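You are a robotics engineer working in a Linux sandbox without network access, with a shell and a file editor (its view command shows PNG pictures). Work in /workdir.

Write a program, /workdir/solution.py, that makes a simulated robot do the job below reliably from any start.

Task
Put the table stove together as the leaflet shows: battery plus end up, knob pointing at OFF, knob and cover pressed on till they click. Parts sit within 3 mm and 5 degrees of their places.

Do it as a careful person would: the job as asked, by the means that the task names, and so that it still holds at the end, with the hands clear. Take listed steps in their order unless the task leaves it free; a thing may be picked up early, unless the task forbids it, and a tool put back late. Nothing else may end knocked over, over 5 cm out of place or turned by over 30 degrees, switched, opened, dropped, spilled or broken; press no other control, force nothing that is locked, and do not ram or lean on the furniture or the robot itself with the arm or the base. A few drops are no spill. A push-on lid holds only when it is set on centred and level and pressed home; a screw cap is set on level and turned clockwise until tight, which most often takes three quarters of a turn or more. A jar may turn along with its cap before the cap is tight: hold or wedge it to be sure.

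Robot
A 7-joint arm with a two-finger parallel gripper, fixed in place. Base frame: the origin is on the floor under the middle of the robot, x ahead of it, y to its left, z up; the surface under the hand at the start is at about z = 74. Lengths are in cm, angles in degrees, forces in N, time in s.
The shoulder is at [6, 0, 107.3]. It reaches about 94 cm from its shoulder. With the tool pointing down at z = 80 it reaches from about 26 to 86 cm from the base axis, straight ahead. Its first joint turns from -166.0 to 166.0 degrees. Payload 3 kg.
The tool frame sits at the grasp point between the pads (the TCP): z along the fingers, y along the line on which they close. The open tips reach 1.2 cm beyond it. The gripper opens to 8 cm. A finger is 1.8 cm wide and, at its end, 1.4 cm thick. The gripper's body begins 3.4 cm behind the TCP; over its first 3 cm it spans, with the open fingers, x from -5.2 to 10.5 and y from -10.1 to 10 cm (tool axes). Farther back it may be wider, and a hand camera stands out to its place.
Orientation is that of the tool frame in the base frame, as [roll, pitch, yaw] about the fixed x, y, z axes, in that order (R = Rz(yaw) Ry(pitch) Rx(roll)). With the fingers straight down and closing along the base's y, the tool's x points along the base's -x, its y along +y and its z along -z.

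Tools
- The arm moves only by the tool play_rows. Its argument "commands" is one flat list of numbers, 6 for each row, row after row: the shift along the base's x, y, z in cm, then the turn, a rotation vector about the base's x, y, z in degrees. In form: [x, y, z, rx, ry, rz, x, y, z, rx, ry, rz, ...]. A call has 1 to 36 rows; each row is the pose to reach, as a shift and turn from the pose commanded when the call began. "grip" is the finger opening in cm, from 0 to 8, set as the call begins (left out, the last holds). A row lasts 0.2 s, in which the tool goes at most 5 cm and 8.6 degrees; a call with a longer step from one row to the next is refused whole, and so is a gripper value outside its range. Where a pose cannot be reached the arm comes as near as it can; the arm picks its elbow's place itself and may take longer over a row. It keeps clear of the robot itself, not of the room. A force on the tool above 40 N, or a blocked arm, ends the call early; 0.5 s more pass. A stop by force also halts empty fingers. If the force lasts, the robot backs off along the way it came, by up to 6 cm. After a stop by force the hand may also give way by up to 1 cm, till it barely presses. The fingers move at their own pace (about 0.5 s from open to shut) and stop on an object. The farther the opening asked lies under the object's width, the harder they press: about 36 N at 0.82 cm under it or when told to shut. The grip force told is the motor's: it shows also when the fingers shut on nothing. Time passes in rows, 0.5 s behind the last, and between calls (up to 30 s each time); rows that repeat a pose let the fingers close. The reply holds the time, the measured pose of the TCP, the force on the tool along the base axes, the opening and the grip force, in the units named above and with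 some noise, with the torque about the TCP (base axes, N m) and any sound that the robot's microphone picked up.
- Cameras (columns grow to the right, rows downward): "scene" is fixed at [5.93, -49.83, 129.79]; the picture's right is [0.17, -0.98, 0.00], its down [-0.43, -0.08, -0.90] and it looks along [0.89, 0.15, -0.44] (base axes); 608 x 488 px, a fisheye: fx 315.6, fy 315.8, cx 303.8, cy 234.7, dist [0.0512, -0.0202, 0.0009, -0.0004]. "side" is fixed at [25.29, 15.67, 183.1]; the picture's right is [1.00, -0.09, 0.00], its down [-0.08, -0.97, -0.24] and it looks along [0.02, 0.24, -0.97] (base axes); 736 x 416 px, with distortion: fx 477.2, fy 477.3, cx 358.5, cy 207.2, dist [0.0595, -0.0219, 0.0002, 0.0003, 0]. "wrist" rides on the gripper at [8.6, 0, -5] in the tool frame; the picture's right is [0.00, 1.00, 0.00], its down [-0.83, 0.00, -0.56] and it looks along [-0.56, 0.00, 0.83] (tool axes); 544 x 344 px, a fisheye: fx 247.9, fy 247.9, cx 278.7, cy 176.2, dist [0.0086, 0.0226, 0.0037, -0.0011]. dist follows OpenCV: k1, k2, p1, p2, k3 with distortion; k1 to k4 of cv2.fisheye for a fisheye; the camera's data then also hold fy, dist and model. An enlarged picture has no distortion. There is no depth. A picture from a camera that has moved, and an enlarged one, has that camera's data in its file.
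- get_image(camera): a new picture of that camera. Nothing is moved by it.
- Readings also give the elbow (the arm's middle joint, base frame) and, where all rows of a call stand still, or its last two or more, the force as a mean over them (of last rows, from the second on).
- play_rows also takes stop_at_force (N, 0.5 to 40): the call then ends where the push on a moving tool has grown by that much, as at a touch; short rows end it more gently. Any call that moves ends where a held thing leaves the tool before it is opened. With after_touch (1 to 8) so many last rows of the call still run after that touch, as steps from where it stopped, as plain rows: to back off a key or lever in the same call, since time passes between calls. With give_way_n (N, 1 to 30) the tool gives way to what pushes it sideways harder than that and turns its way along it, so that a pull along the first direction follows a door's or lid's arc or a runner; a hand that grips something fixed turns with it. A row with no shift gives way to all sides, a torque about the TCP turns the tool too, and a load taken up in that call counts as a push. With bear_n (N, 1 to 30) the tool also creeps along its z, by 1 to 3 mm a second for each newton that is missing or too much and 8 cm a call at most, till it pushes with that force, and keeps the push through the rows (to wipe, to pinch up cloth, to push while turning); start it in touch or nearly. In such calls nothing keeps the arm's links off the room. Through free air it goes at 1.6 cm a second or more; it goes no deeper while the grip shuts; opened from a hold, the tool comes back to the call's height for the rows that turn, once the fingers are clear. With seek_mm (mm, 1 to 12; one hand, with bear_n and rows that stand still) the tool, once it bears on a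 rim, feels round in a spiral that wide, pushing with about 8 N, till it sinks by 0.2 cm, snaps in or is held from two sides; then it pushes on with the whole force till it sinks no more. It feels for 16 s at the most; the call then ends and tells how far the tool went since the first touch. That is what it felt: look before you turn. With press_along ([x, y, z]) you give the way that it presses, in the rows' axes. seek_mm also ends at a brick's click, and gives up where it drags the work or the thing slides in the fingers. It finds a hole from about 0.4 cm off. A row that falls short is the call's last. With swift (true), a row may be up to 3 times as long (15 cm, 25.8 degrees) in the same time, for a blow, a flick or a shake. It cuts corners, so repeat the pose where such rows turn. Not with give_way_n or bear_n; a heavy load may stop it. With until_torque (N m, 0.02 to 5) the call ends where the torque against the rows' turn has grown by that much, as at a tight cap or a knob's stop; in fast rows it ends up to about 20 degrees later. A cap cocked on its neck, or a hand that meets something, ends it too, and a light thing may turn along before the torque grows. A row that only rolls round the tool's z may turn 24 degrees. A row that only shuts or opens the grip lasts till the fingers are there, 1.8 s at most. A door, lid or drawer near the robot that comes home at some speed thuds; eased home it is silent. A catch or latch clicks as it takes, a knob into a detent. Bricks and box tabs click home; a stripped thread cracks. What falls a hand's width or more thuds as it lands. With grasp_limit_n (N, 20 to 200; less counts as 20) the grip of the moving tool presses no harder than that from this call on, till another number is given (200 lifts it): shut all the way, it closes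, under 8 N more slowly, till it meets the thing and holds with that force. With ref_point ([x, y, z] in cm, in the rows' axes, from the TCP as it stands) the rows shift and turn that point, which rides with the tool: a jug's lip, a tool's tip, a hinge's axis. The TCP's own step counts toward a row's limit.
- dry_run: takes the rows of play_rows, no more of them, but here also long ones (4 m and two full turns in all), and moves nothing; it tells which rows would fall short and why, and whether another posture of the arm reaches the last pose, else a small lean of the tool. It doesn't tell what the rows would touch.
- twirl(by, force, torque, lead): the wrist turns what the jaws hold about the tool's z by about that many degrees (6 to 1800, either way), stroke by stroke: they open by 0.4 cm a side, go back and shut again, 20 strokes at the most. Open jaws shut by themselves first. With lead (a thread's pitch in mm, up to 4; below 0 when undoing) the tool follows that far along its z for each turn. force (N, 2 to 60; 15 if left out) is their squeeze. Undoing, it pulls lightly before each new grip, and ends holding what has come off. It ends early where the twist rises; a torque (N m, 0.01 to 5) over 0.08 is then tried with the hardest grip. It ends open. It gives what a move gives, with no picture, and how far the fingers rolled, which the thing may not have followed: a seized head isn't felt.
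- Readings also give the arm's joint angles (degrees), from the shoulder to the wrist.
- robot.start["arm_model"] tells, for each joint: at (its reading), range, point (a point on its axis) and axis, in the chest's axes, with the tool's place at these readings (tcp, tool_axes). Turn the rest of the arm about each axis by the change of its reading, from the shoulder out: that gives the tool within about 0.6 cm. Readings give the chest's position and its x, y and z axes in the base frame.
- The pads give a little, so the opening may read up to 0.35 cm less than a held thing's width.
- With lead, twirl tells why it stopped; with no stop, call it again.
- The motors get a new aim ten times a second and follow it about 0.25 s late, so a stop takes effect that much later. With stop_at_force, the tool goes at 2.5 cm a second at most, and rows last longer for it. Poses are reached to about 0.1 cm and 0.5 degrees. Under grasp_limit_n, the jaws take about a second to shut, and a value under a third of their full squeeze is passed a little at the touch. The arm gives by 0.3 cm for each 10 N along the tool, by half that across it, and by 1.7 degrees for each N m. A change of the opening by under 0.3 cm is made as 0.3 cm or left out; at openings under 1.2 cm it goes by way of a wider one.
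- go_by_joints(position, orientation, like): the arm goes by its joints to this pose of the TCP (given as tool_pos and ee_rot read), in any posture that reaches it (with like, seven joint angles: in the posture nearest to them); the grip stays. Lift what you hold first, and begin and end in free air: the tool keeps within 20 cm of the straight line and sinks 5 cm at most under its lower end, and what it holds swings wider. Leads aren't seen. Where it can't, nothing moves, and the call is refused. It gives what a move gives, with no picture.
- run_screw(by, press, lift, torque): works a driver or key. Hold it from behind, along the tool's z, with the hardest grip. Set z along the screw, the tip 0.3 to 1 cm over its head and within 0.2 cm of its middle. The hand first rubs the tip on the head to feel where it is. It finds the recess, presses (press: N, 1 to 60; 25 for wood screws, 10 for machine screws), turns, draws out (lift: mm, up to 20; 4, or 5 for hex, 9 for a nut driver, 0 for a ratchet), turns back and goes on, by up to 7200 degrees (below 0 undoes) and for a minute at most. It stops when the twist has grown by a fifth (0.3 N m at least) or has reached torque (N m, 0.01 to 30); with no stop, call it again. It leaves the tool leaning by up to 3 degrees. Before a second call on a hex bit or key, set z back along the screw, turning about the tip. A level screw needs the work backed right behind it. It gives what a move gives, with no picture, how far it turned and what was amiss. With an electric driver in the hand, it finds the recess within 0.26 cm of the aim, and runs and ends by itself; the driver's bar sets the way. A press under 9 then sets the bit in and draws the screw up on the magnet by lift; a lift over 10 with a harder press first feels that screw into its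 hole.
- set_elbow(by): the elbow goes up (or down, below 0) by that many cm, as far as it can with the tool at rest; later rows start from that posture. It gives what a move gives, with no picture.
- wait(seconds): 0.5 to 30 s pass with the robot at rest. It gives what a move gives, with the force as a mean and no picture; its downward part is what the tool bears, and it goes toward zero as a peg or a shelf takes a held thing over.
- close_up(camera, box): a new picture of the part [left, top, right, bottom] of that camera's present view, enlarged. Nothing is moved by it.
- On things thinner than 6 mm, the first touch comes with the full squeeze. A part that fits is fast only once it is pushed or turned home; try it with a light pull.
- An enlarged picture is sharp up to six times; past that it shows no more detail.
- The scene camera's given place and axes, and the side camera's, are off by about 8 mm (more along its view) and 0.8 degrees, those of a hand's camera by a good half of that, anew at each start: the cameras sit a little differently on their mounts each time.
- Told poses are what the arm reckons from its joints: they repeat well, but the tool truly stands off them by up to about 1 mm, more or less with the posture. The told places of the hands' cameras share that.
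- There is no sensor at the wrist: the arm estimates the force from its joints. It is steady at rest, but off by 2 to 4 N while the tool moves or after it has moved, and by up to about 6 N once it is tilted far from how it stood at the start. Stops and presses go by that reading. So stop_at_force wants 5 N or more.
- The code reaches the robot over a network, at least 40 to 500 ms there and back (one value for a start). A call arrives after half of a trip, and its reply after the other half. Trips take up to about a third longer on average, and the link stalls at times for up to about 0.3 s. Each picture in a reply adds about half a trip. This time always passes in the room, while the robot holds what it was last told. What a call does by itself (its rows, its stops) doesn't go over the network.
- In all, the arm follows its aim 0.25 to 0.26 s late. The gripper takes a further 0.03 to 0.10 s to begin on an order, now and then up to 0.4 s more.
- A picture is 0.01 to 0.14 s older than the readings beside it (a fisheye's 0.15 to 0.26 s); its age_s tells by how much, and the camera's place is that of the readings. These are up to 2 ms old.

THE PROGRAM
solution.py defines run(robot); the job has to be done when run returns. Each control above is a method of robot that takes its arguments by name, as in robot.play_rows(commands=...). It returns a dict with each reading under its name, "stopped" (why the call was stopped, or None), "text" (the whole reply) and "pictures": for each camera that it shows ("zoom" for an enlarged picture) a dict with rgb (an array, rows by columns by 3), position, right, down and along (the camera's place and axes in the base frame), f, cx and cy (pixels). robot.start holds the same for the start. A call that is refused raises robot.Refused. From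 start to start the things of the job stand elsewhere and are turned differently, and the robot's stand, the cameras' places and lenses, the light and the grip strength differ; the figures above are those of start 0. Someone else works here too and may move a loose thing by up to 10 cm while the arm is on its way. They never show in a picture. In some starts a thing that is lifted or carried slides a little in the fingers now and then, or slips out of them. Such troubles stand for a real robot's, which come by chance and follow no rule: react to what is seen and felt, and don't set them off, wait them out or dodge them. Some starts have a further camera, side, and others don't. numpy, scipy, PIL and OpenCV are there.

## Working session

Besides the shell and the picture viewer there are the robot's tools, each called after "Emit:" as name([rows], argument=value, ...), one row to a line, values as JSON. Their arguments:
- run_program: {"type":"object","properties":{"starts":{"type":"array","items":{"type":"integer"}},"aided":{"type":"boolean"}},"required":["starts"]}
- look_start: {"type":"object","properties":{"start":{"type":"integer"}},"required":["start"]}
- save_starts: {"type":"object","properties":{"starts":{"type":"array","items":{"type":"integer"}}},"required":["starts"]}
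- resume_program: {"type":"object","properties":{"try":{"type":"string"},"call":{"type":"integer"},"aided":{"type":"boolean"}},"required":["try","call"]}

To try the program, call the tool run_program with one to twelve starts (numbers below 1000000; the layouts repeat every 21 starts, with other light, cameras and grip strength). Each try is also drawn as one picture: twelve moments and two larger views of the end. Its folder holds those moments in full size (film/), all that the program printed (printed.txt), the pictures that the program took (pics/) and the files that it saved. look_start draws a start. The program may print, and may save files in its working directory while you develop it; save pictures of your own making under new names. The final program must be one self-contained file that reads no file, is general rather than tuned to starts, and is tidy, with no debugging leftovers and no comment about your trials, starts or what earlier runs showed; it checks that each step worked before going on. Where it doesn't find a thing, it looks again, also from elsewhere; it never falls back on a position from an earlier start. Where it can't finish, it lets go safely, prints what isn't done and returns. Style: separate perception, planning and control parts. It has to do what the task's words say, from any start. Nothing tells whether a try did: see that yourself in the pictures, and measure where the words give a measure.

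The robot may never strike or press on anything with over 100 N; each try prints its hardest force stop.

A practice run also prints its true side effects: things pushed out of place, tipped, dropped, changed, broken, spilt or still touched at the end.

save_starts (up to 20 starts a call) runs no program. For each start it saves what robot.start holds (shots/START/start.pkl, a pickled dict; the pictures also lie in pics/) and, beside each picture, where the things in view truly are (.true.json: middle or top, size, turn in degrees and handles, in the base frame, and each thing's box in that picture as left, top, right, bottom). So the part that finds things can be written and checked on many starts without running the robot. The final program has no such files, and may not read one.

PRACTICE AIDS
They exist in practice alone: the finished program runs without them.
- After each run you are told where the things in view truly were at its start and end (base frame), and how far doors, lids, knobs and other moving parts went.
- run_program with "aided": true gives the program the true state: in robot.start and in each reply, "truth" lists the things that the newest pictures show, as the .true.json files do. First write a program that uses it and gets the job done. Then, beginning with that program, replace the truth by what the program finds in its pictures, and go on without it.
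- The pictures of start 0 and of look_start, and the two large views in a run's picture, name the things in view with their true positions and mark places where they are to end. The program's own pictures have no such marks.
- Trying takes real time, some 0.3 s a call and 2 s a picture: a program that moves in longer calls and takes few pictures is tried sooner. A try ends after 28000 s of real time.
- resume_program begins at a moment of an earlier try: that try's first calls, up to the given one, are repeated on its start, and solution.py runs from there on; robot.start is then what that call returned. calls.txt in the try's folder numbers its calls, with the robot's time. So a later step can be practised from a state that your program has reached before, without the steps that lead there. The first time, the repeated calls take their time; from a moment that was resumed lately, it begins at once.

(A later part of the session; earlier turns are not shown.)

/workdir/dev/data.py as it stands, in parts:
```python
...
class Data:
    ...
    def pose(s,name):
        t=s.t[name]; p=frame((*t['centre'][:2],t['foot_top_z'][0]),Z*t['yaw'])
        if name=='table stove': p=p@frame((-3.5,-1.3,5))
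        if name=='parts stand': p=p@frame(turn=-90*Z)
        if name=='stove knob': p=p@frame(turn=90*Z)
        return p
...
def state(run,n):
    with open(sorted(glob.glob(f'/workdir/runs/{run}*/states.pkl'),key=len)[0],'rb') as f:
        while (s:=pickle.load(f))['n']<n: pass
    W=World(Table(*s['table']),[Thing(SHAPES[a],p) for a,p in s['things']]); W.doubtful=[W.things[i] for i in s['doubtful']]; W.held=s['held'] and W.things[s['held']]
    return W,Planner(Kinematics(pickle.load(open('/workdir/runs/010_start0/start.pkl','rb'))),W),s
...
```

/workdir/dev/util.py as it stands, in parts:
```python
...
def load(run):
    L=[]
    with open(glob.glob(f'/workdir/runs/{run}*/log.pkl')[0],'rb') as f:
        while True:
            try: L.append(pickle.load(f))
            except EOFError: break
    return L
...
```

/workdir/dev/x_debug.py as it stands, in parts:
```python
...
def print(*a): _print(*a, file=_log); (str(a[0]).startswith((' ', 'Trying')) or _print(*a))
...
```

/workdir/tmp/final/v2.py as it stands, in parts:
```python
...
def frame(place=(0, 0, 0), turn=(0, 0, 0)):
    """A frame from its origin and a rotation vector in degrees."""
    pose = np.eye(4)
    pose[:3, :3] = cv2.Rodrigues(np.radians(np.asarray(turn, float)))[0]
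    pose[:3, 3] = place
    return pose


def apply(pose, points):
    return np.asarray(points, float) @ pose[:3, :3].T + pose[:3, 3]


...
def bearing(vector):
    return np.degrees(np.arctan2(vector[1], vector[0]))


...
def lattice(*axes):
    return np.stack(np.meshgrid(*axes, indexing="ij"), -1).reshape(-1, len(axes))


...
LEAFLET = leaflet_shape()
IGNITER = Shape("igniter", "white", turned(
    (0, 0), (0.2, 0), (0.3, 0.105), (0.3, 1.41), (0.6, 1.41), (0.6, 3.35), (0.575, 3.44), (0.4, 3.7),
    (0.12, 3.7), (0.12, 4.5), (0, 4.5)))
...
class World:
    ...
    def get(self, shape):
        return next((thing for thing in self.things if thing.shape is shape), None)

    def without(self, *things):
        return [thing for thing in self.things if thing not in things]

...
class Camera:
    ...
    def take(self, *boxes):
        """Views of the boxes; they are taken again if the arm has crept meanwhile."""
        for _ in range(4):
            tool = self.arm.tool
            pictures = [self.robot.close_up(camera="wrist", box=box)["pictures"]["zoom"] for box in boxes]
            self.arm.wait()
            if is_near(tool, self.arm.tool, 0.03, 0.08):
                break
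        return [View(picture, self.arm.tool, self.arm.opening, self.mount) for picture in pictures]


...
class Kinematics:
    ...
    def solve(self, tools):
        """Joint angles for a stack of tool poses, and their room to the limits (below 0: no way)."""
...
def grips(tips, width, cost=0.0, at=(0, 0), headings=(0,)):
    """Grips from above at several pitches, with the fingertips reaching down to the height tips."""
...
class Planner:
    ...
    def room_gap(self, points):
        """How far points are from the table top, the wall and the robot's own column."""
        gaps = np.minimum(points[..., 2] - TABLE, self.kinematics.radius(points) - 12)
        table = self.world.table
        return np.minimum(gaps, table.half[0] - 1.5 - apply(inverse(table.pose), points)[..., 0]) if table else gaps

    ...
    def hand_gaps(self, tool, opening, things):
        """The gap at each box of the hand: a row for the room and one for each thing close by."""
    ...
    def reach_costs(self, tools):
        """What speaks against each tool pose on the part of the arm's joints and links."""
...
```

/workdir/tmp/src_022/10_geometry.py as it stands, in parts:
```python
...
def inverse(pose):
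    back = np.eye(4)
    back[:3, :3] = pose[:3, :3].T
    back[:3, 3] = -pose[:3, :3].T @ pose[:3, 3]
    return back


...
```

```bash
cd /workdir/dev; cat > t_16c.py <<'E'
from data import *
np.set_printoptions(precision=2,suppress=True,linewidth=200)
W,P,s=state('040_start58',60)
ig=W.get(IGNITER); lf=W.get(LEAFLET); print(ig.pose[:3,3], lf.pose[:3,3], bearing(lf.pose[:3,0]), P.kinematics.limits)
ig.pose=frame((86.4,37.8,74)); print((inverse(lf.pose)@ig.pose)[:3,3], P.room_gap(np.array([86.4,37.8,120])))
res=[]
for tips in (1.75,2.2,2.6):
    G=grips(tips,1.2)
    C=lattice(range(-180,180,5),range(len(G)),range(-45,46,5))
    T=np.array([ig.pose@frame(turn=Z*a)@frame(turn=X*c)@G[int(b)].tool for a,b,c in C])
    op=2*(4.4*abs(np.sin(np.radians(C[:,2])))+.5)
    ok=P.kinematics.solve(T)[1]>0; C,T,op=C[ok],T[ok],op[ok]; print(tips,len(T))
    J,room=P.kinematics.solve(T) if len(T) else ([],[]); 
    for c,t,o,j,r in zip(C,T,op,J,room):
        o=round(min(max(o,2),8),1)
        g=P.hand_gaps(t,o,[lf]); g2=P.hand_gaps(t,o,W.without(ig,lf))
        res.append((g[1:].min(initial=9)+1,g[0].min(),g2[1:].min(initial=9),tips,c,o,j.round(),r,P.reach_costs(t[None])[0],g[1:].argmin() if len(g)>1 else -1))
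res.sort(key=lambda r:-min(r[0],r[1]+1))
for r in res[:30]: print(np.array(r[:4]),*r[4:7],np.array(r[7:]))
E
timeout 550 python t_16c.py
```

```text
[86.39 37.81 73.98] [69.79 55.45 74.  ] -46.46600289944401 [[-164.  -99. -164.    6. -164.  -33. -209.]
 [ 164.   99.  164.  174.  164.  179.  119.]]
[24.23 -0.12 -0.  ] 19.826622280932895
1.75 1015
2.2 1094
2.6 1170
[ 0.14 -0.52  0.    2.6 ] [-55   2  35] 6.0 [21. 82.  2. 37. 43. 40. 41.] [  16.99 1000.      7.  ]
[ 0.12 -0.42  0.    2.6 ] [-45   3  35] 6.0 [22. 82.  1. 38. 37. 37. 38.] [  17.26 1000.      7.  ]
[ 0.   -0.31  0.    1.75] [-180    0  -25] 4.7 [  25.   83.    1.   46.   10.    5. -156.] [  15.98 1000.      3.  ]
[0.   0.46 0.   1.75] [-180    0  -20] 4.0 [  24.   83.   -1.   45.   -7.    8. -142.] [  16.11 1000.      3.  ]
[0.   0.89 1.17 1.75] [-180    0  -15] 3.3 [  24.   83.   -1.   42.  -18.   13. -134.] [  15.62 1000.      3.  ]
[0.   1.25 2.33 1.75] [-180    0  -10] 2.5 [  25.   85.   -1.   38.  -25.   18. -130.] [  14.38 1000.      3.  ]
[0.   1.53 3.46 1.75] [-180    0   -5] 2 [  26.   88.   -1.   31.  -28.   25. -130.] [  11.16 1000.      3.  ]
[ 0.   -0.65  0.54  1.75] [-180    1  -30] 5.4 [  24.   83.    1.   41.   32.   19. -175.] [  15.77 1000.      4.  ]
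[ 0.   -0.02  1.76  1.75] [-180    1  -25] 4.7 [  24.   84.    1.   40.   20.   20. -166.] [  15.37 1000.      3.  ]
[0.   0.46 2.49 1.75] [-180    1  -20] 4.0 [  24.   85.    0.   36.    8.   24. -157.] [  13.99 1000.      3.  ]
[0.   0.89 3.17 1.75] [-180    1  -15] 3.3 [  25.   92.   -0.   22.   -0.   32. -151.] [   2.47 1000.      3.  ]
[ 0.   -0.31  1.02  1.75] [-175    0  -25] 4.7 [  25.   84.    2.   43.   26.    8. -175.] [  15.25 1000.      3.  ]
[0.   0.46 1.22 1.75] [-175    0  -20] 4.0 [  25.   83.    0.   44.    9.    9. -161.] [  15.63 1000.      3.  ]
[0.   0.89 1.76 1.75] [-175    0  -15] 3.3 [  25.   84.   -1.   43.   -6.   12. -149.] [  15.44 1000.      3.  ]
[0.   1.25 2.63 1.75] [-175    0  -10] 2.5 [  25.   84.   -1.   40.  -17.   16. -142.] [  14.62 1000.      3.  ]
[0.   1.53 3.62 1.75] [-175    0   -5] 2 [  25.   86.   -1.   35.  -24.   21. -138.] [  12.82 1000.      3.  ]
[0.   1.75 4.65 1.75] [-175    0    0] 2 [  26.   88.   -2.   31.  -28.   26. -137.] [  11.22 1000.      3.  ]
[ 0.   -0.65  0.23  1.75] [-175    1  -30] 5.4 [  24.   85.    1.   36.   36.   23. -182.] [  13.87 1000.      4.  ]
[ 0.   -0.02  1.01  1.75] [-175    1  -25] 4.7 [  24.   86.    1.   35.   25.   24. -174.] [  13.44 1000.      4.  ]
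[0.   0.46 2.33 1.75] [-175    1  -20] 4.0 [  24.   87.    1.   32.   14.   27. -166.] [  11.78 1000.      3.  ]
[ 0.   -0.31  0.56  1.75] [-170    0  -25] 4.7 [  25.   85.    2.   41.   36.   12. -189.] [  14.49 1000.      3.  ]
[0.   0.46 1.3  1.75] [-170    0  -20] 4.0 [  25.   84.    1.   42.   21.   11. -177.] [  14.91 1000.      3.  ]
[0.   0.89 2.41 1.75] [-170    0  -15] 3.3 [  25.   84.    0.   42.    6.   12. -166.] [  15.02 1000.      3.  ]
[0.   1.25 3.47 1.75] [-170    0  -10] 2.5 [  25.   84.   -0.   40.   -7.   14. -156.] [  14.59 1000.      3.  ]
[0.   1.53 4.19 1.75] [-170    0   -5] 2 [  25.   85.   -1.   37.  -17.   18. -149.] [  13.51 1000.      3.  ]
[0.   1.75 5.01 1.75] [-170    0    0] 2 [  26.   88.   -1.   32.  -24.   23. -145.] [  11.05 1000.      3.  ]
[ 0.   -0.65  1.26  1.75] [-170    1  -30] 5.4 [  23.   91.    2.   25.   35.   31. -185.] [   5.37 1000.      4.  ]
[ 0.   -0.02  1.42  1.75] [-170    1  -25] 4.7 [  23.   92.    2.   23.   25.   32. -178.] [   2.69 1000.      3.  ]
[ 0.   -0.31  0.86  1.75] [-165    0  -25] 4.7 [  25.   86.    2.   38.   42.   16. -198.] [  11.36 1000.      4.  ]
[0.   0.46 1.1  1.75] [-165    0  -20] 4.0 [  25.   85.    1.   39.   30.   15. -190.] [  13.99 1000.      3.  ]
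```

```bash
cd /workdir/dev; cat > t_16d.py <<'E'
from data import *
np.set_printoptions(precision=1,suppress=True,linewidth=220)
W,P,s=state('040_start58',60); K=P.kinematics
ig=W.get(IGNITER); lf=W.get(LEAFLET); ig.pose=frame((86.4,37.8,74))
print('axis 7 in tool', apply(inverse(K.tool),K.points[6]), 'axis 6', apply(inverse(K.tool),K.points[5]))
res=[]
for tips in (2.2,2.7):
    G=grips(tips,1.2)
    C=lattice(range(95,170,5),range(len(G)),range(-45,-10,5))
    T=np.array([ig.pose@frame(turn=Z*a)@frame(turn=X*c)@G[int(b)].tool for a,b,c in C])
    J,room=K.solve(T); print(tips,(room>0).sum(),len(T))
    for c,t,j,r in zip(C,T,J,room):
        if r<=0: continue
        o=round(2*(4.4*abs(np.sin(np.radians(c[2])))+.4),1)
        g=P.hand_gaps(t,o,[lf]); g2=P.hand_gaps(t,o,W.without(ig,lf))
        res.append((g[1].min()+1,g[0].min(),g2[1:].min(initial=9),tips,c,o,j.round(),g[1]+1))
res.sort(key=lambda r:-r[0]-.01*r[-1].clip(0,1).sum())
for r in res[:14]: print(np.array(r[:4]),*r[4:])
E
timeout 550 python t_16d.py
```

```text
axis 7 in tool [ -0.   0. -10.] axis 6 [  6.4  -6.  -20.7]
2.2 371 840
2.7 405 840
[ 1.5 -2.7  0.   2.7] [135   6 -45] 7.0 [  19.   81.    2.   40.   58.   42. -164.] [ 2.1  2.   2.6  2.4  2.4  1.9  1.5 11.6  5.9  6.1]
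[ 1.2 -3.6  0.   2.2] [125   7 -45] 7.0 [  19.   85.    3.   35.   62.   45. -160.] [ 1.3  1.9  1.6  2.6  1.7  2.1  1.2 11.   5.8  6.1]
[ 1.1 -2.7  0.   2.7] [130   6 -45] 7.0 [  21.   78.    2.   46.   62.   36. -164.] [ 1.7  2.   2.   2.4  1.9  1.7  1.1 11.2  5.5  5.8]
[ 1.1 -3.2  0.   2.7] [125   7 -45] 7.0 [  19.   81.    3.   40.   64.   44. -162.] [ 1.1  1.9  1.5  2.5  1.8  2.3  1.6 11.   5.9  6.5]
[ 1.1 -2.1  0.   2.7] [125   7 -40] 6.5 [  19.   89.    2.   26.   53.   50. -148.] [ 1.1  2.   1.5  2.5  1.9  2.2  1.3 11.   5.9  5.9]
[ 1.  -1.5  0.   2.7] [135   6 -40] 6.5 [  19.   89.    2.   26.   47.   48. -151.] [ 2.1  1.9  2.6  2.4  2.4  1.9  1.  11.6  5.8  5.3]
[ 1.  -3.   0.   2.2] [135   6 -45] 7.0 [  19.   85.    2.   34.   56.   43. -161.] [ 2.2  1.9  2.6  2.4  2.4  1.9  1.  11.6  5.8  5.7]
[ 0.8 -2.2  0.   2.7] [140   5 -45] 7.0 [  21.   78.    2.   46.   57.   33. -167.] [ 2.7  2.   3.   2.2  1.6  0.8  0.9 11.5  5.4  5.5]
[ 0.8 -3.6  0.   2.2] [120   7 -45] 7.0 [  20.   80.    3.   43.   67.   38. -161.] [ 0.9  2.   1.   2.5  0.9  1.5  0.8 10.5  5.1  5.8]
[ 0.8 -2.7  0.   2.7] [125   6 -45] 7.0 [  22.   76.    3.   50.   64.   30. -163.] [ 1.3  2.1  1.4  2.3  1.1  1.2  0.8 10.6  5.   5.5]
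[ 0.8 -2.2  0.   2.7] [145   5 -45] 7.0 [  20.   82.    2.   40.   55.   39. -167.] [ 3.1  1.9  3.5  2.2  1.5  0.8  1.3 11.7  5.8  5.8]
[ 0.8 -2.6  0.   2.2] [145   5 -45] 7.0 [  20.   85.    2.   35.   53.   40. -165.] [ 3.1  1.8  3.4  2.1  1.4  0.8  0.8 11.6  5.6  5.3]
[ 0.7 -1.5  0.   2.7] [130   6 -40] 6.5 [  20.   81.    2.   41.   52.   39. -153.] [ 1.7  2.   2.   2.4  2.   1.7  0.7 11.2  5.4  5. ]
[ 0.7 -3.2  0.   2.7] [120   7 -45] 7.0 [  20.   78.    3.   47.   68.   38. -163.] [ 0.7  1.9  0.9  2.4  1.   1.7  1.2 10.4  5.2  6.2]
```

```bash
cd /workdir; cmp solution.py tmp/final/v2.py && echo same
```

```text
same
```

Emit:
run_program(starts=[132,133,134,135,136,137,138,139,140,141])

```text
start 132: the program ran to its end; ended at 2049 s after 875 calls; force stops 0; side effects: none; picture: runs/056_start132/film.png
truly, at the start (base frame, cm): table stove middle [41.6, 42.7, 77.5], turned -47.0 degrees; igniter middle [42.3, 19.3, 76.2], turned -123.0 degrees; flame probe middle [70.1, 9.9, 76.4], turned 58.0 degrees; burner head middle [22.9, 56.3, 76.3], turned 2.0 degrees; flame ring middle [12.0, 63.0, 74.7], turned -118.0 degrees; centre cap middle [65.0, 41.4, 75.2], turned -50.0 degrees; drip pan middle [29.7, 71.1, 75.0], turned -38.0 degrees; support fin middle [61.7, 31.3, 78.7], turned 45.0 degrees; support fin middle [65.2, 27.7, 78.7], turned 45.0 degrees; support fin middle [68.7, 24.2, 78.7], turned 45.0 degrees; support fin middle [72.3, 20.6, 78.7], turned 45.0 degrees; battery middle [10.0, 75.4, 77.1], turned 107.0 degrees; battery cover middle [58.6, 3.7, 75.4], turned 136.0 degrees; stove knob middle [51.3, 13.9, 75.4], turned 145.0 degrees; parts stand middle [65.1, 24.0, 75.2], turned -45.0 degrees
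truly, at the end (base frame, cm): table stove middle [36.6, 37.7, 77.5], turned -47.0 degrees; igniter middle [34.4, 42.9, 81.6], turned -21.0 degrees; flame probe middle [36.9, 40.3, 81.8], turned -71.0 degrees; burner head middle [33.3, 39.3, 81.7], turned -45.0 degrees; flame ring middle [33.3, 39.3, 83.4], turned -150.0 degrees; centre cap middle [33.3, 39.4, 84.0], turned -22.0 degrees; drip pan middle [33.3, 39.4, 80.0], turned -100.0 degrees; support fin middle [40.8, 39.1, 82.7], turned -2.0 degrees; support fin middle [33.5, 46.8, 82.7], turned 88.0 degrees; support fin middle [25.8, 39.6, 82.7], turned 178.0 degrees; support fin middle [33.0, 31.9, 82.7], turned -92.0 degrees; battery middle [47.6, 32.6, 78.3], turned 90.0 degrees; battery cover middle [47.6, 32.6, 80.5], turned -166.0 degrees; stove knob middle [39.1, 24.6, 80.6], turned -47.0 degrees
Trying again: the arm did not get through (stopped in row 13: the force on the tool changed by as much as was asked; the commanded pose now lies on the row's line, as far along as the tool got).
Trying again: the stove is not where it was.
Trying again: the flame probe slipped out of the fingers.
Trying again: the flame probe slipped out of the fingers.
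Trying again: the flame probe slipped out of the fingers.
Trying again: the support fin slipped out of the fingers.
The stove is put together.

start 133: the program ran to its end; ended at 980 s after 545 calls; force stops 0; side effects: none; picture: runs/056_start133/film.png
truly, at the start (base frame, cm): table stove middle [47.8, -0.6, 77.5], turned -3.0 degrees; igniter middle [37.9, -41.6, 76.2], turned -152.0 degrees; flame probe middle [39.7, -32.1, 76.4], turned -164.0 degrees; burner head middle [40.3, 44.1, 76.3], turned 111.0 degrees; flame ring middle [49.9, 42.2, 74.7], turned -53.0 degrees; centre cap middle [55.7, -41.2, 75.2], turned -48.0 degrees; drip pan middle [56.6, 27.3, 75.0], turned -101.0 degrees; support fin middle [56.3, -18.2, 78.7], turned 1.0 degrees; support fin middle [56.4, -23.1, 78.7], turned 1.0 degrees; support fin middle [56.5, -28.1, 78.7], turned 1.0 degrees; support fin middle [56.6, -33.1, 78.7], turned 1.0 degrees; battery middle [34.8, 16.5, 77.1], turned -30.0 degrees; battery cover middle [31.4, -27.3, 75.4], turned 138.0 degrees; stove knob middle [41.3, -18.8, 75.4], turned 87.0 degrees; leaflet middle [80.9, 6.4, 87.3], turned -87.0 degrees; parts stand middle [53.8, -25.7, 75.2], turned -89.0 degrees
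truly, at the end (base frame, cm): table stove middle [47.8, -0.6, 77.5], turned -3.0 degrees; igniter middle [42.6, 1.7, 81.6], turned -140.0 degrees; flame probe middle [46.1, 1.5, 81.8], turned -108.0 degrees; burner head middle [44.3, -1.7, 81.7], turned -43.0 degrees; flame ring middle [44.3, -1.7, 83.4], turned -116.0 degrees; centre cap middle [44.4, -1.7, 84.0], turned 8.0 degrees; drip pan middle [44.3, -1.7, 80.0], turned -60.0 degrees; support fin middle [49.8, 3.3, 82.7], turned 42.0 degrees; support fin middle [39.2, 3.9, 82.7], turned 132.0 degrees; support fin middle [38.6, -6.7, 82.7], turned -138.0 degrees; support fin middle [49.2, -7.3, 82.7], turned -48.0 degrees; battery middle [59.2, 3.3, 78.3], turned -48.0 degrees; battery cover middle [59.2, 3.3, 80.5], turned -150.0 degrees; stove knob middle [58.6, -8.3, 80.6], turned -3.0 degrees; parts stand middle [53.8, -25.7, 75.2], turned -89.0 degrees; leaflet middle [80.9, 6.4, 87.3], turned -87.0 degrees
The stove is put together.

start 134: the program ran to its end; ended at 1039 s after 596 calls; force stops 0; side effects: none; picture: runs/056_start134/film.png
truly, at the start (base frame, cm): table stove middle [53.0, 8.2, 77.5], turned -93.0 degrees; igniter middle [63.7, -19.7, 76.2], turned 63.0 degrees; flame probe middle [33.6, -29.5, 76.4], turned -97.0 degrees; burner head middle [47.0, 52.8, 76.3], turned -61.0 degrees; flame ring middle [59.2, 39.7, 74.7], turned 94.0 degrees; centre cap middle [41.3, -10.3, 75.2], turned 179.0 degrees; drip pan middle [44.6, 36.4, 75.0], turned 99.0 degrees; support fin middle [55.7, -11.5, 78.7], turned 0.0 degrees; support fin middle [55.7, -16.5, 78.7], turned 0.0 degrees; support fin middle [55.7, -21.5, 78.7], turned 0.0 degrees; support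 fin middle [55.7, -26.5, 78.7], turned 0.0 degrees; battery middle [64.7, 31.3, 77.1], turned -86.0 degrees; battery cover middle [39.0, -25.7, 75.4], turned 12.0 degrees; stove knob middle [33.9, -18.2, 75.4], turned 29.0 degrees; leaflet middle [81.0, 4.9, 87.3], turned -80.0 degrees; parts stand middle [53.0, -19.0, 75.2], turned -90.0 degrees
truly, at the end (base frame, cm): table stove middle [53.0, 8.2, 77.5], turned -93.0 degrees; igniter middle [55.2, 13.4, 81.6], turned 105.0 degrees; flame probe middle [55.1, 9.9, 81.8], turned -93.0 degrees; burner head middle [51.9, 11.8, 81.7], turned -124.0 degrees; flame ring middle [51.9, 11.8, 83.4], turned 46.0 degrees; centre cap middle [52.0, 11.8, 84.0], turned -94.0 degrees; drip pan middle [51.9, 11.8, 80.0], turned 23.0 degrees; support fin middle [57.0, 6.3, 82.7], turned -48.0 degrees; support fin middle [57.5, 16.8, 82.7], turned 42.0 degrees; support fin middle [46.9, 17.3, 82.7], turned 132.0 degrees; support fin middle [46.3, 6.8, 82.7], turned -138.0 degrees; battery middle [57.0, -3.1, 78.3], turned -59.0 degrees; battery cover middle [57.0, -3.2, 80.5], turned 84.0 degrees; stove knob middle [45.4, -2.6, 80.6], turned -93.0 degrees; leaflet middle [81.0, 4.9, 87.3], turned -80.0 degrees; parts stand middle [53.0, -19.0, 75.2], turned -90.0 degrees
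The stove is put together.

start 135: the program ran to its end; ended at 1004 s after 558 calls; force stops 0; side effects: none; picture: runs/056_start135/film.png
truly, at the start (base frame, cm): table stove middle [30.0, 42.7, 77.5], turned -44.0 degrees; igniter middle [45.4, 24.0, 76.2], turned -27.0 degrees; flame probe middle [55.2, 33.2, 77.4], turned -46.0 degrees; burner head middle [21.1, 66.4, 76.3], turned 66.0 degrees; flame ring middle [2.3, 53.6, 74.7], turned 85.0 degrees; centre cap middle [51.4, 8.2, 75.2], turned -118.0 degrees; drip pan middle [14.1, 78.4, 75.0], turned 38.0 degrees; support fin middle [53.2, 35.4, 78.7], turned 47.0 degrees; support fin middle [56.9, 32.0, 78.7], turned 47.0 degrees; support fin middle [60.6, 28.6, 78.7], turned 47.0 degrees; support fin middle [64.2, 25.2, 78.7], turned 47.0 degrees; battery middle [-2.2, 64.5, 77.1], turned 88.0 degrees; battery cover middle [49.0, 15.2, 75.4], turned 39.0 degrees; stove knob middle [39.8, 18.1, 75.4], turned 151.0 degrees
truly, at the end (base frame, cm): table stove middle [30.0, 42.7, 77.5], turned -44.0 degrees; igniter middle [27.6, 47.9, 81.6], turned 18.0 degrees; flame probe middle [30.2, 45.3, 81.8], turned -105.0 degrees; burner head middle [26.6, 44.3, 81.7], turned 38.0 degrees; flame ring middle [26.6, 44.3, 83.4], turned 57.0 degrees; centre cap middle [26.6, 44.3, 84.0], turned -86.0 degrees; drip pan middle [26.7, 44.3, 80.0], turned -18.0 degrees; support fin middle [34.2, 44.3, 82.7], turned 1.0 degrees; support fin middle [26.5, 51.7, 82.7], turned 91.0 degrees; support fin middle [19.1, 44.1, 82.7], turned -179.0 degrees; support fin middle [26.7, 36.7, 82.7], turned -89.0 degrees; battery middle [41.2, 38.1, 78.3], turned 60.0 degrees; battery cover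 middle [41.2, 38.2, 80.5], turned 84.0 degrees; stove knob middle [33.2, 29.8, 80.6], turned -44.0 degrees; leaflet middle [53.7, 66.4, 87.3], turned -50.0 degrees
The stove is put together.

start 136: the program ran to its end; ended at 993 s after 529 calls; force stops 0; side effects: none; picture: runs/056_start136/film.png
truly, at the start (base frame, cm): table stove middle [38.0, 38.0, 77.5], turned -45.0 degrees; igniter middle [40.1, 14.5, 76.2], turned 56.0 degrees; flame probe middle [47.4, 19.1, 76.4], turned -148.0 degrees; burner head middle [11.9, 43.7, 76.3], turned 78.0 degrees; flame ring middle [18.0, 50.9, 74.7], turned 109.0 degrees; centre cap middle [58.6, 23.7, 76.2], turned 22.0 degrees; drip pan middle [20.1, 71.1, 75.0], turned 129.0 degrees; support fin middle [61.9, 29.6, 78.7], turned 42.0 degrees; support fin middle [65.3, 25.9, 78.7], turned 42.0 degrees; support fin middle [68.6, 22.2, 78.7], turned 42.0 degrees; support fin middle [72.0, 18.5, 78.7], turned 42.0 degrees; battery middle [25.8, 58.5, 77.1], turned 117.0 degrees; battery cover middle [61.0, 7.8, 75.4], turned 46.0 degrees; stove knob middle [34.9, 16.9, 75.4], turned 102.0 degrees; leaflet middle [62.1, 59.7, 87.3], turned -44.0 degrees; parts stand middle [65.0, 22.2, 75.2], turned -48.0 degrees
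truly, at the end (base frame, cm): table stove middle [38.0, 38.0, 77.5], turned -45.0 degrees; igniter middle [35.8, 43.2, 81.6], turned 146.0 degrees; flame probe middle [38.2, 40.7, 81.8], turned 77.0 degrees; burner head middle [34.7, 39.7, 81.7], turned 3.0 degrees; flame ring middle [34.7, 39.6, 83.4], turned 20.0 degrees; centre cap middle [34.7, 39.7, 84.0], turned 82.0 degrees; drip pan middle [34.7, 39.6, 80.0], turned 72.0 degrees; support fin middle [42.2, 39.6, 82.7], turned 0.0 degrees; support fin middle [34.7, 47.1, 82.7], turned 90.0 degrees; support fin middle [27.1, 39.6, 82.7], turned 180.0 degrees; support fin middle [34.7, 32.1, 82.7], turned -90.0 degrees; battery middle [49.2, 33.3, 78.3], turned 117.0 degrees; battery cover middle [49.1, 33.3, 80.5], turned 105.0 degrees; stove knob middle [40.9, 25.1, 80.6], turned -45.0 degrees; leaflet middle [62.1, 59.7, 87.3], turned -44.0 degrees
The stove is put together.

start 137: the program ran to its end; ended at 919 s after 525 calls; force stops 0; side effects: none; picture: runs/056_start137/film.png
truly, at the start (base frame, cm): table stove middle [39.6, 46.9, 77.5], turned -44.0 degrees; igniter middle [27.0, 37.1, 76.2], turned 47.0 degrees; flame probe middle [56.7, 28.0, 77.4], turned -54.0 degrees; burner head middle [5.9, 76.2, 76.3], turned 163.0 degrees; flame ring middle [13.7, 50.4, 74.7], turned -127.0 degrees; centre cap middle [62.7, 14.6, 75.2], turned 155.0 degrees; drip pan middle [19.4, 67.4, 75.0], turned -50.0 degrees; support fin middle [59.8, 37.7, 78.7], turned 46.0 degrees; support fin middle [63.4, 34.3, 78.7], turned 46.0 degrees; support fin middle [67.0, 30.8, 78.7], turned 46.0 degrees; support fin middle [70.6, 27.4, 78.7], turned 46.0 degrees; battery middle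 [8.0, 55.5, 77.1], turned 178.0 degrees; battery cover middle [55.5, 16.8, 75.4], turned -23.0 degrees; stove knob middle [43.4, 18.8, 75.4], turned 103.0 degrees
truly, at the end (base frame, cm): table stove middle [39.6, 46.9, 77.5], turned -44.0 degrees; igniter middle [37.2, 52.0, 81.6], turned 78.0 degrees; flame probe middle [39.7, 49.5, 81.8], turned 37.0 degrees; burner head middle [36.1, 48.3, 81.7], turned 120.0 degrees; flame ring middle [36.1, 48.3, 83.4], turned -51.0 degrees; centre cap middle [36.1, 48.4, 84.0], turned -159.0 degrees; drip pan middle [36.1, 48.3, 80.0], turned -107.0 degrees; support fin middle [43.6, 48.5, 82.7], turned 1.0 degrees; support fin middle [36.0, 55.9, 82.7], turned 91.0 degrees; support fin middle [28.6, 48.2, 82.7], turned -179.0 degrees; support fin middle [36.3, 40.9, 82.7], turned -89.0 degrees; battery middle [50.8, 42.4, 78.3], turned 164.0 degrees; battery cover middle [50.8, 42.5, 80.5], turned 23.0 degrees; stove knob middle [42.8, 34.1, 80.6], turned -44.0 degrees; leaflet middle [58.1, 66.5, 87.3], turned -48.0 degrees; parts stand middle [63.3, 30.6, 75.2], turned -44.0 degrees
The stove is put together.

start 138: the program ran to its end; ended at 958 s after 538 calls; force stops 0; side effects: none; picture: runs/056_start138/film.png
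truly, at the start (base frame, cm): table stove middle [55.6, 14.1, 77.5], turned -89.0 degrees; igniter middle [76.4, -12.7, 76.2], turned 54.0 degrees; flame probe middle [59.5, -32.8, 76.4], turned 175.0 degrees; burner head middle [45.4, 58.4, 76.3], turned -29.0 degrees; flame ring middle [54.8, 57.5, 74.7], turned -73.0 degrees; centre cap middle [37.2, -7.7, 75.2], turned 142.0 degrees; drip pan middle [57.0, 42.5, 75.0], turned -111.0 degrees; support fin middle [64.1, -7.8, 78.7], turned -1.0 degrees; support fin middle [64.0, -12.8, 78.7], turned -1.0 degrees; support fin middle [63.9, -17.8, 78.7], turned -1.0 degrees; support fin middle [63.9, -22.8, 78.7], turned -1.0 degrees; battery middle [43.7, 49.2, 77.1], turned 79.0 degrees; battery cover middle [43.1, -29.0, 75.4], turned 18.0 degrees; stove knob middle [44.6, -11.6, 75.4], turned -97.0 degrees
truly, at the end (base frame, cm): table stove middle [55.6, 14.1, 77.5], turned -89.0 degrees; igniter middle [57.5, 19.4, 81.6], turned -65.0 degrees; flame probe middle [57.6, 15.9, 81.8], turned -94.0 degrees; burner head middle [54.3, 17.6, 81.7], turned -58.0 degrees; flame ring middle [54.3, 17.5, 83.4], turned -117.0 degrees; centre cap middle [54.3, 17.6, 84.0], turned -112.0 degrees; drip pan middle [54.3, 17.6, 80.0], turned 144.0 degrees; support fin middle [59.7, 12.4, 82.7], turned -44.0 degrees; support fin middle [59.5, 23.0, 82.7], turned 46.0 degrees; support fin middle [48.9, 22.8, 82.7], turned 136.0 degrees; support fin middle [49.1, 12.1, 82.7], turned -134.0 degrees; battery middle [60.4, 3.0, 78.3], turned 50.0 degrees; battery cover middle [60.4, 3.0, 80.5], turned 80.0 degrees; stove knob middle [48.8, 2.8, 80.6], turned -89.0 degrees; leaflet middle [86.6, 17.1, 87.3], turned -73.0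 degrees
The stove is put together.

start 139: the program ran to its end; ended at 1133 s after 564 calls; force stops 0; side effects: none; picture: runs/056_start139/film.png
truly, at the start (base frame, cm): table stove middle [41.6, 48.6, 77.5], turned -45.0 degrees; igniter middle [55.0, 27.8, 76.2], turned -98.0 degrees; flame probe middle [70.4, 39.9, 77.4], turned -119.0 degrees; burner head middle [13.7, 57.1, 76.3], turned 63.0 degrees; flame ring middle [4.5, 73.0, 74.7], turned -56.0 degrees; centre cap middle [78.0, 16.1, 75.2], turned 45.0 degrees; drip pan middle [29.8, 71.9, 75.0], turned -47.0 degrees; support fin middle [61.8, 40.9, 78.7], turned 55.0 degrees; support fin middle [65.9, 38.0, 78.7], turned 55.0 degrees; support fin middle [70.0, 35.1, 78.7], turned 55.0 degrees; support fin middle [74.0, 32.2, 78.7], turned 55.0 degrees; battery middle [10.9, 67.4, 77.1], turned 120.0 degrees; battery cover middle [59.5, 16.4, 75.4], turned 17.0 degrees; stove knob middle [52.3, 24.0, 75.4], turned 125.0 degrees
truly, at the end (base frame, cm): table stove middle [41.6, 48.6, 77.5], turned -45.0 degrees; igniter middle [39.3, 53.7, 81.6], turned -68.0 degrees; flame probe middle [41.7, 51.3, 81.8], turned 174.0 degrees; burner head middle [38.2, 50.2, 81.7], turned 18.0 degrees; flame ring middle [38.2, 50.2, 83.4], turned -161.0 degrees; centre cap middle [38.2, 50.2, 84.0], turned 90.0 degrees; drip pan middle [38.2, 50.2, 80.0], turned -71.0 degrees; support fin middle [45.7, 50.2, 82.7], turned 0.0 degrees; support fin middle [38.2, 57.7, 82.7], turned 90.0 degrees; support fin middle [30.7, 50.2, 82.7], turned 180.0 degrees; support fin middle [38.2, 42.7, 82.7], turned -90.0 degrees; battery middle [52.7, 43.9, 78.3], turned 105.0 degrees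; battery cover middle [52.7, 43.9, 80.5], turned 58.0 degrees; stove knob middle [44.5, 35.7, 80.6], turned -45.0 degrees; leaflet middle [67.9, 64.7, 87.3], turned -47.0 degrees; parts stand middle [66.4, 34.3, 75.2], turned -35.0 degrees
Trying again: the battery cover slipped out of the fingers.
The stove is put together.

start 140: the program ran to its end; ended at 1001 s after 574 calls; force stops 0; side effects: none; picture: runs/056_start140/film.png
truly, at the start (base frame, cm): table stove middle [43.9, 41.7, 77.5], turned -43.0 degrees; igniter middle [68.7, 13.6, 77.2], turned 72.0 degrees; flame probe middle [56.5, 11.8, 76.4], turned 96.0 degrees; burner head middle [13.3, 80.2, 76.3], turned 123.0 degrees; flame ring middle [11.1, 59.3, 74.7], turned 142.0 degrees; centre cap middle [68.4, 36.7, 75.2], turned -30.0 degrees; drip pan middle [27.7, 69.5, 75.0], turned -155.0 degrees; support fin middle [64.2, 26.9, 78.7], turned 49.0 degrees; support fin middle [68.0, 23.6, 78.7], turned 49.0 degrees; support fin middle [71.8, 20.4, 78.7], turned 49.0 degrees; support fin middle [75.6, 17.1, 78.7], turned 49.0 degrees; battery middle [18.7, 46.8, 77.1], turned -14.0 degrees; battery cover middle [62.6, 6.8, 75.4], turned -77.0 degrees; stove knob middle [48.9, 13.8, 75.4], turned -144.0 degrees
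truly, at the end (base frame, cm): table stove middle [43.9, 41.7, 77.5], turned -43.0 degrees; igniter middle [41.4, 46.7, 81.6], turned 88.0 degrees; flame probe middle [44.0, 44.4, 81.8], turned 68.0 degrees; burner head middle [40.5, 43.1, 81.7], turned 80.0 degrees; flame ring middle [40.4, 43.1, 83.4], turned 115.0 degrees; centre cap middle [40.5, 43.2, 84.0], turned 107.0 degrees; drip pan middle [40.4, 43.2, 80.0], turned 163.0 degrees; support fin middle [48.0, 43.3, 82.7], turned 2.0 degrees; support fin middle [40.2, 50.7, 82.7], turned 92.0 degrees; support fin middle [32.9, 42.8, 82.7], turned -178.0 degrees; support fin middle [40.7, 35.6, 82.7], turned -88.0 degrees; battery middle [55.2, 37.3, 78.3], turned -27.0 degrees; battery cover middle [55.2, 37.3, 80.5], turned -15.0 degrees; stove knob middle [47.2, 28.8, 80.6], turned -43.0 degrees; leaflet middle [63.5, 66.6, 87.3], turned -43.0 degrees
Trying again: the drip pan is not where it was.
The stove is put together.

start 141: the program ran to its end; ended at 1011 s after 531 calls; force stops 0; side effects: none; picture: runs/056_start141/film.png
truly, at the start (base frame, cm): table stove middle [38.3, 38.3, 77.5], turned -45.0 degrees; igniter middle [57.1, 3.9, 76.2], turned -34.0 degrees; flame probe middle [58.4, 8.4, 76.4], turned 32.0 degrees; burner head middle [16.3, 74.3, 76.3], turned 164.0 degrees; flame ring middle [4.0, 59.9, 74.7], turned -106.0 degrees; centre cap middle [71.0, 9.0, 75.2], turned 55.0 degrees; drip pan middle [23.8, 59.4, 75.0], turned -51.0 degrees; support fin middle [59.3, 29.6, 78.7], turned 40.0 degrees; support fin middle [62.5, 25.7, 78.7], turned 40.0 degrees; support fin middle [65.7, 21.9, 78.7], turned 40.0 degrees; support fin middle [68.9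, 18.0, 78.7], turned 40.0 degrees; battery middle [13.1, 42.8, 77.1], turned 149.0 degrees; battery cover middle [49.6, 12.0, 75.4], turned -132.0 degrees; stove knob middle [42.2, 14.7, 75.4], turned -14.0 degrees; parts stand middle [62.0, 22.1, 75.2], turned -50.0 degrees
truly, at the end (base frame, cm): table stove middle [38.3, 38.3, 77.5], turned -45.0 degrees; igniter middle [36.0, 43.4, 81.6], turned 10.0 degrees; flame probe middle [38.4, 41.0, 81.8], turned 2.0 degrees; burner head middle [34.8, 39.9, 81.7], turned 104.0 degrees; flame ring middle [34.8, 39.8, 83.4], turned -136.0 degrees; centre cap middle [34.9, 40.0, 84.0], turned 57.0 degrees; drip pan middle [34.9, 39.9, 80.0], turned -109.0 degrees; support fin middle [42.4, 39.8, 82.7], turned 0.0 degrees; support fin middle [35.0, 47.4, 82.7], turned 89.0 degrees; support fin middle [27.4, 39.9, 82.7], turned 180.0 degrees; support fin middle [34.8, 32.4, 82.7], turned -90.0 degrees; battery middle [49.3, 33.5, 78.3], turned 134.0 degrees; battery cover middle [49.3, 33.5, 80.5], turned -42.0 degrees; stove knob middle [41.1, 25.3, 80.6], turned -45.0 degrees; leaflet middle [67.4, 51.0, 87.3], turned -55.0 degrees; parts stand middle [62.0, 22.1, 75.2], turned -50.0 degrees
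The stove is put together.
```

View /workdir/runs/056_start132/film.png

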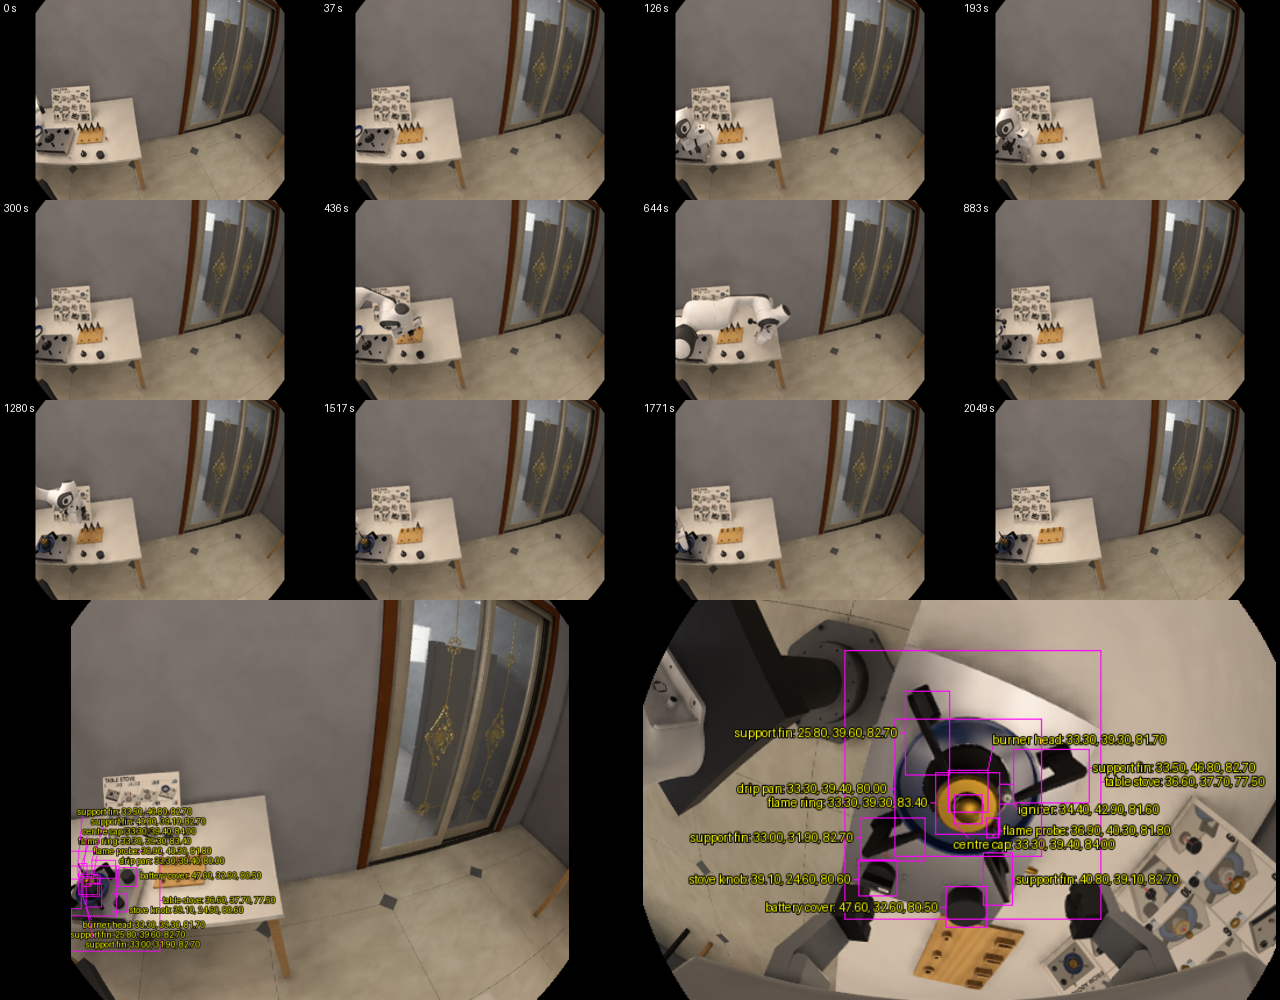

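```bash
cd /workdir/runs/056_start132; ls; ls film; ls pics | wc -l; sed -n 30,130p calls.txt | awk '{printf "%s:%s:%s ", $1,$2,substr($4,1,4)} END{print ""}'; ls pics | grep png | sed -n 15,75p | tr '\n' ' '; cat pics/$(ls pics | grep json | sed -n 30p)
```

```text
calls.txt
film
film.png
pics
printed.txt
solution.py
00_0s.png
01_37s.png
02_126s.png
03_193s.png
04_300s.png
05_436s.png
06_644s.png
07_883s.png
08_1280s.png
09_1517s.png
10_1771s.png
11_2049s.png
586
30:35.5:clos 31:36.0:clos 32:37.4:wait 33:37.7:clos 34:38.2:clos 35:38.7:clos 36:40.1:wait 37:43.0:play 38:43.3:clos 39:43.8:clos 40:44.2:clos 41:45.7:wait 42:81.0:play 43:83.2:play 44:83.5:clos 45:85.1:wait 46:89.7:play 47:90.0:clos 48:91.5:wait 49:108.8:play 50:109.2:clos 51:110.6:wait 52:115.2:play 53:115.5:clos 54:117.0:wait 55:126.4:play 56:129.1:play 57:129.4:clos 58:130.9:wait 59:136.3:play 60:137.7:play 61:138.1:clos 62:139.5:wait 63:139.9:clos 64:141.5:wait 65:152.8:play 66:154.8:play 67:155.2:clos 68:156.6:wait 69:157.0:clos 70:158.5:wait 71:162.3:play 72:164.6:play 73:166.5:play 74:168.6:play 75:171.8:play 76:172.1:clos 77:173.6:wait 78:178.9:play 79:179.2:clos 80:180.7:wait 81:181.0:clos 82:182.5:wait 83:182.8:clos 84:184.3:wait 85:193.1:play 86:194.3:play 87:194.6:clos 88:196.2:wait 89:200.9:play 90:201.3:clos 91:202.8:wait 92:212.2:play 93:215.6:play 94:215.9:clos 95:217.4:wait 96:217.6:clos 97:219.1:wait 98:224.1:play 99:224.5:clos 100:225.9:wait 101:234.8:play 102:240.0:play 103:241.4:play 104:243.3:play 105:243.6:clos 106:245.1:wait 107:245.5:clos 108:247.0:wait 109:252.2:play 110:252.4:clos 111:253.9:wait 112:256.1:play 113:258.3:play 114:258.7:clos 115:260.2:wait 116:280.9:play 117:281.2:clos 118:281.7:clos 119:283.3:wait 120:286.0:play 121:300.3:play 122:300.6:clos 123:302.1:wait 124:308.9:play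 125:309.1:clos 126:310.6:wait 127:312.8:clos 128:314.2:wait 129:327.8:play 130:329.6:play 
023_zoom.png 024_zoom.png 028_zoom.png 029_zoom.png 030_zoom.png 034_zoom.png 035_zoom.png 036_zoom.png 039_zoom.png 040_zoom.png 041_zoom.png 045_zoom.png 046_zoom.png 047_zoom.png 052_zoom.png 056_zoom.png 060_zoom.png 064_zoom.png 069_zoom.png 074_zoom.png 076_zoom.png 081_zoom.png 083_zoom.png 092_zoom.png 095_zoom.png 097_zoom.png 100_zoom.png 105_zoom.png 108_zoom.png 113_zoom.png 115_zoom.png 119_zoom.png 126_zoom.png 128_zoom.png 131_zoom.png 136_zoom.png 140_zoom.png 141_zoom.png 146_zoom.png 149_zoom.png 151_zoom.png 156_zoom.png 157_zoom.png 159_zoom.png 162_zoom.png 163_zoom.png 165_zoom.png 176_zoom.png 180_zoom.png 182_zoom.png 187_zoom.png 189_zoom.png 193_zoom.png 197_zoom.png 205_zoom.png 207_zoom.png 210_zoom.png 215_zoom.png 219_zoom.png 222_zoom.png 227_zoom.png {"position": [49.28, 9.81, 101.35], "right": [-0.9486, -0.3166, -0.0021], "down": [-0.2893, 0.8644, 0.4114], "along": [-0.1285, 0.3908, -0.9114], "f": 439.4, "cx": 265.8, "cy": 313.1, "age_s": 0.189}
```

```bash
cd /workdir/runs/056_start132; python - <<'E'
import cv2,json,glob,numpy as np
F=sorted(glob.glob('pics/*_zoom.png'),key=lambda f:int(f[5:-9]))
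T=[l.split()[:2] for l in open('calls.txt') if 'close_up' in l]
print(len(F),len(T))
ims=[]
for f,(n,t) in zip(F,T):
    if 100<float(t)<205:
        j=json.load(open(f[:-3]+'json')); print(n,t,f,j['position'],j['along'],j['f'])
        im=cv2.imread(f); h,w=im.shape[:2]; k=min(380/w,300/h); im=cv2.resize(im,None,fx=k,fy=k); c=np.zeros((300,380,3),np.uint8); c[:im.shape[0],:im.shape[1]]=im[:300,:380]
        cv2.putText(c,f'{n} {t}s',(5,20),0,.6,(0,255,255),2); ims.append(c)
ims+=[np.zeros_like(ims[0])]*(-len(ims)%4)
cv2.imwrite('/workdir/tmp/m132.png',np.vstack([np.hstack(ims[i:i+4]) for i in range(0,len(ims),4)]))
E
```

```text
290 290
50 109.2 pics/060_zoom.png [36.16, 16.04, 91.06] [0.3643, 0.1933, -0.911] 1500.1
53 115.5 pics/064_zoom.png [38.09, 24.57, 91.08] [0.2516, -0.3231, -0.9123] 1481.5
57 129.4 pics/069_zoom.png [44.19, 12.68, 91.15] [-0.1243, 0.3846, -0.9147] 1500.1
61 138.1 pics/074_zoom.png [35.59, 20.59, 91.11] [0.3993, -0.0857, -0.9128] 1481.5
63 139.9 pics/076_zoom.png [35.59, 20.59, 91.11] [0.3993, -0.0857, -0.9128] 1481.5
67 155.2 pics/081_zoom.png [38.43, 12.45, 91.43] [0.2061, 0.3574, -0.911] 298.5
69 157.0 pics/083_zoom.png [38.43, 12.45, 91.43] [0.2061, 0.3574, -0.911] 2029.4
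76 172.1 pics/092_zoom.png [34.7, 15.7, 101.18] [0.3626, 0.1936, -0.9116] 416.4
79 179.2 pics/095_zoom.png [52.69, 11.92, 101.16] [-0.25, 0.321, -0.9135] 451.2
81 181.0 pics/097_zoom.png [52.69, 11.92, 101.16] [-0.25, 0.3211, -0.9135] 451.2
83 182.8 pics/100_zoom.png [52.69, 11.92, 101.16] [-0.25, 0.3211, -0.9135] 451.2
87 194.6 pics/105_zoom.png [36.2, 16.02, 91.03] [0.3642, 0.1884, -0.912] 1500.1
90 201.3 pics/108_zoom.png [38.09, 24.54, 91.07] [0.2524, -0.325, -0.9114] 1481.5
```

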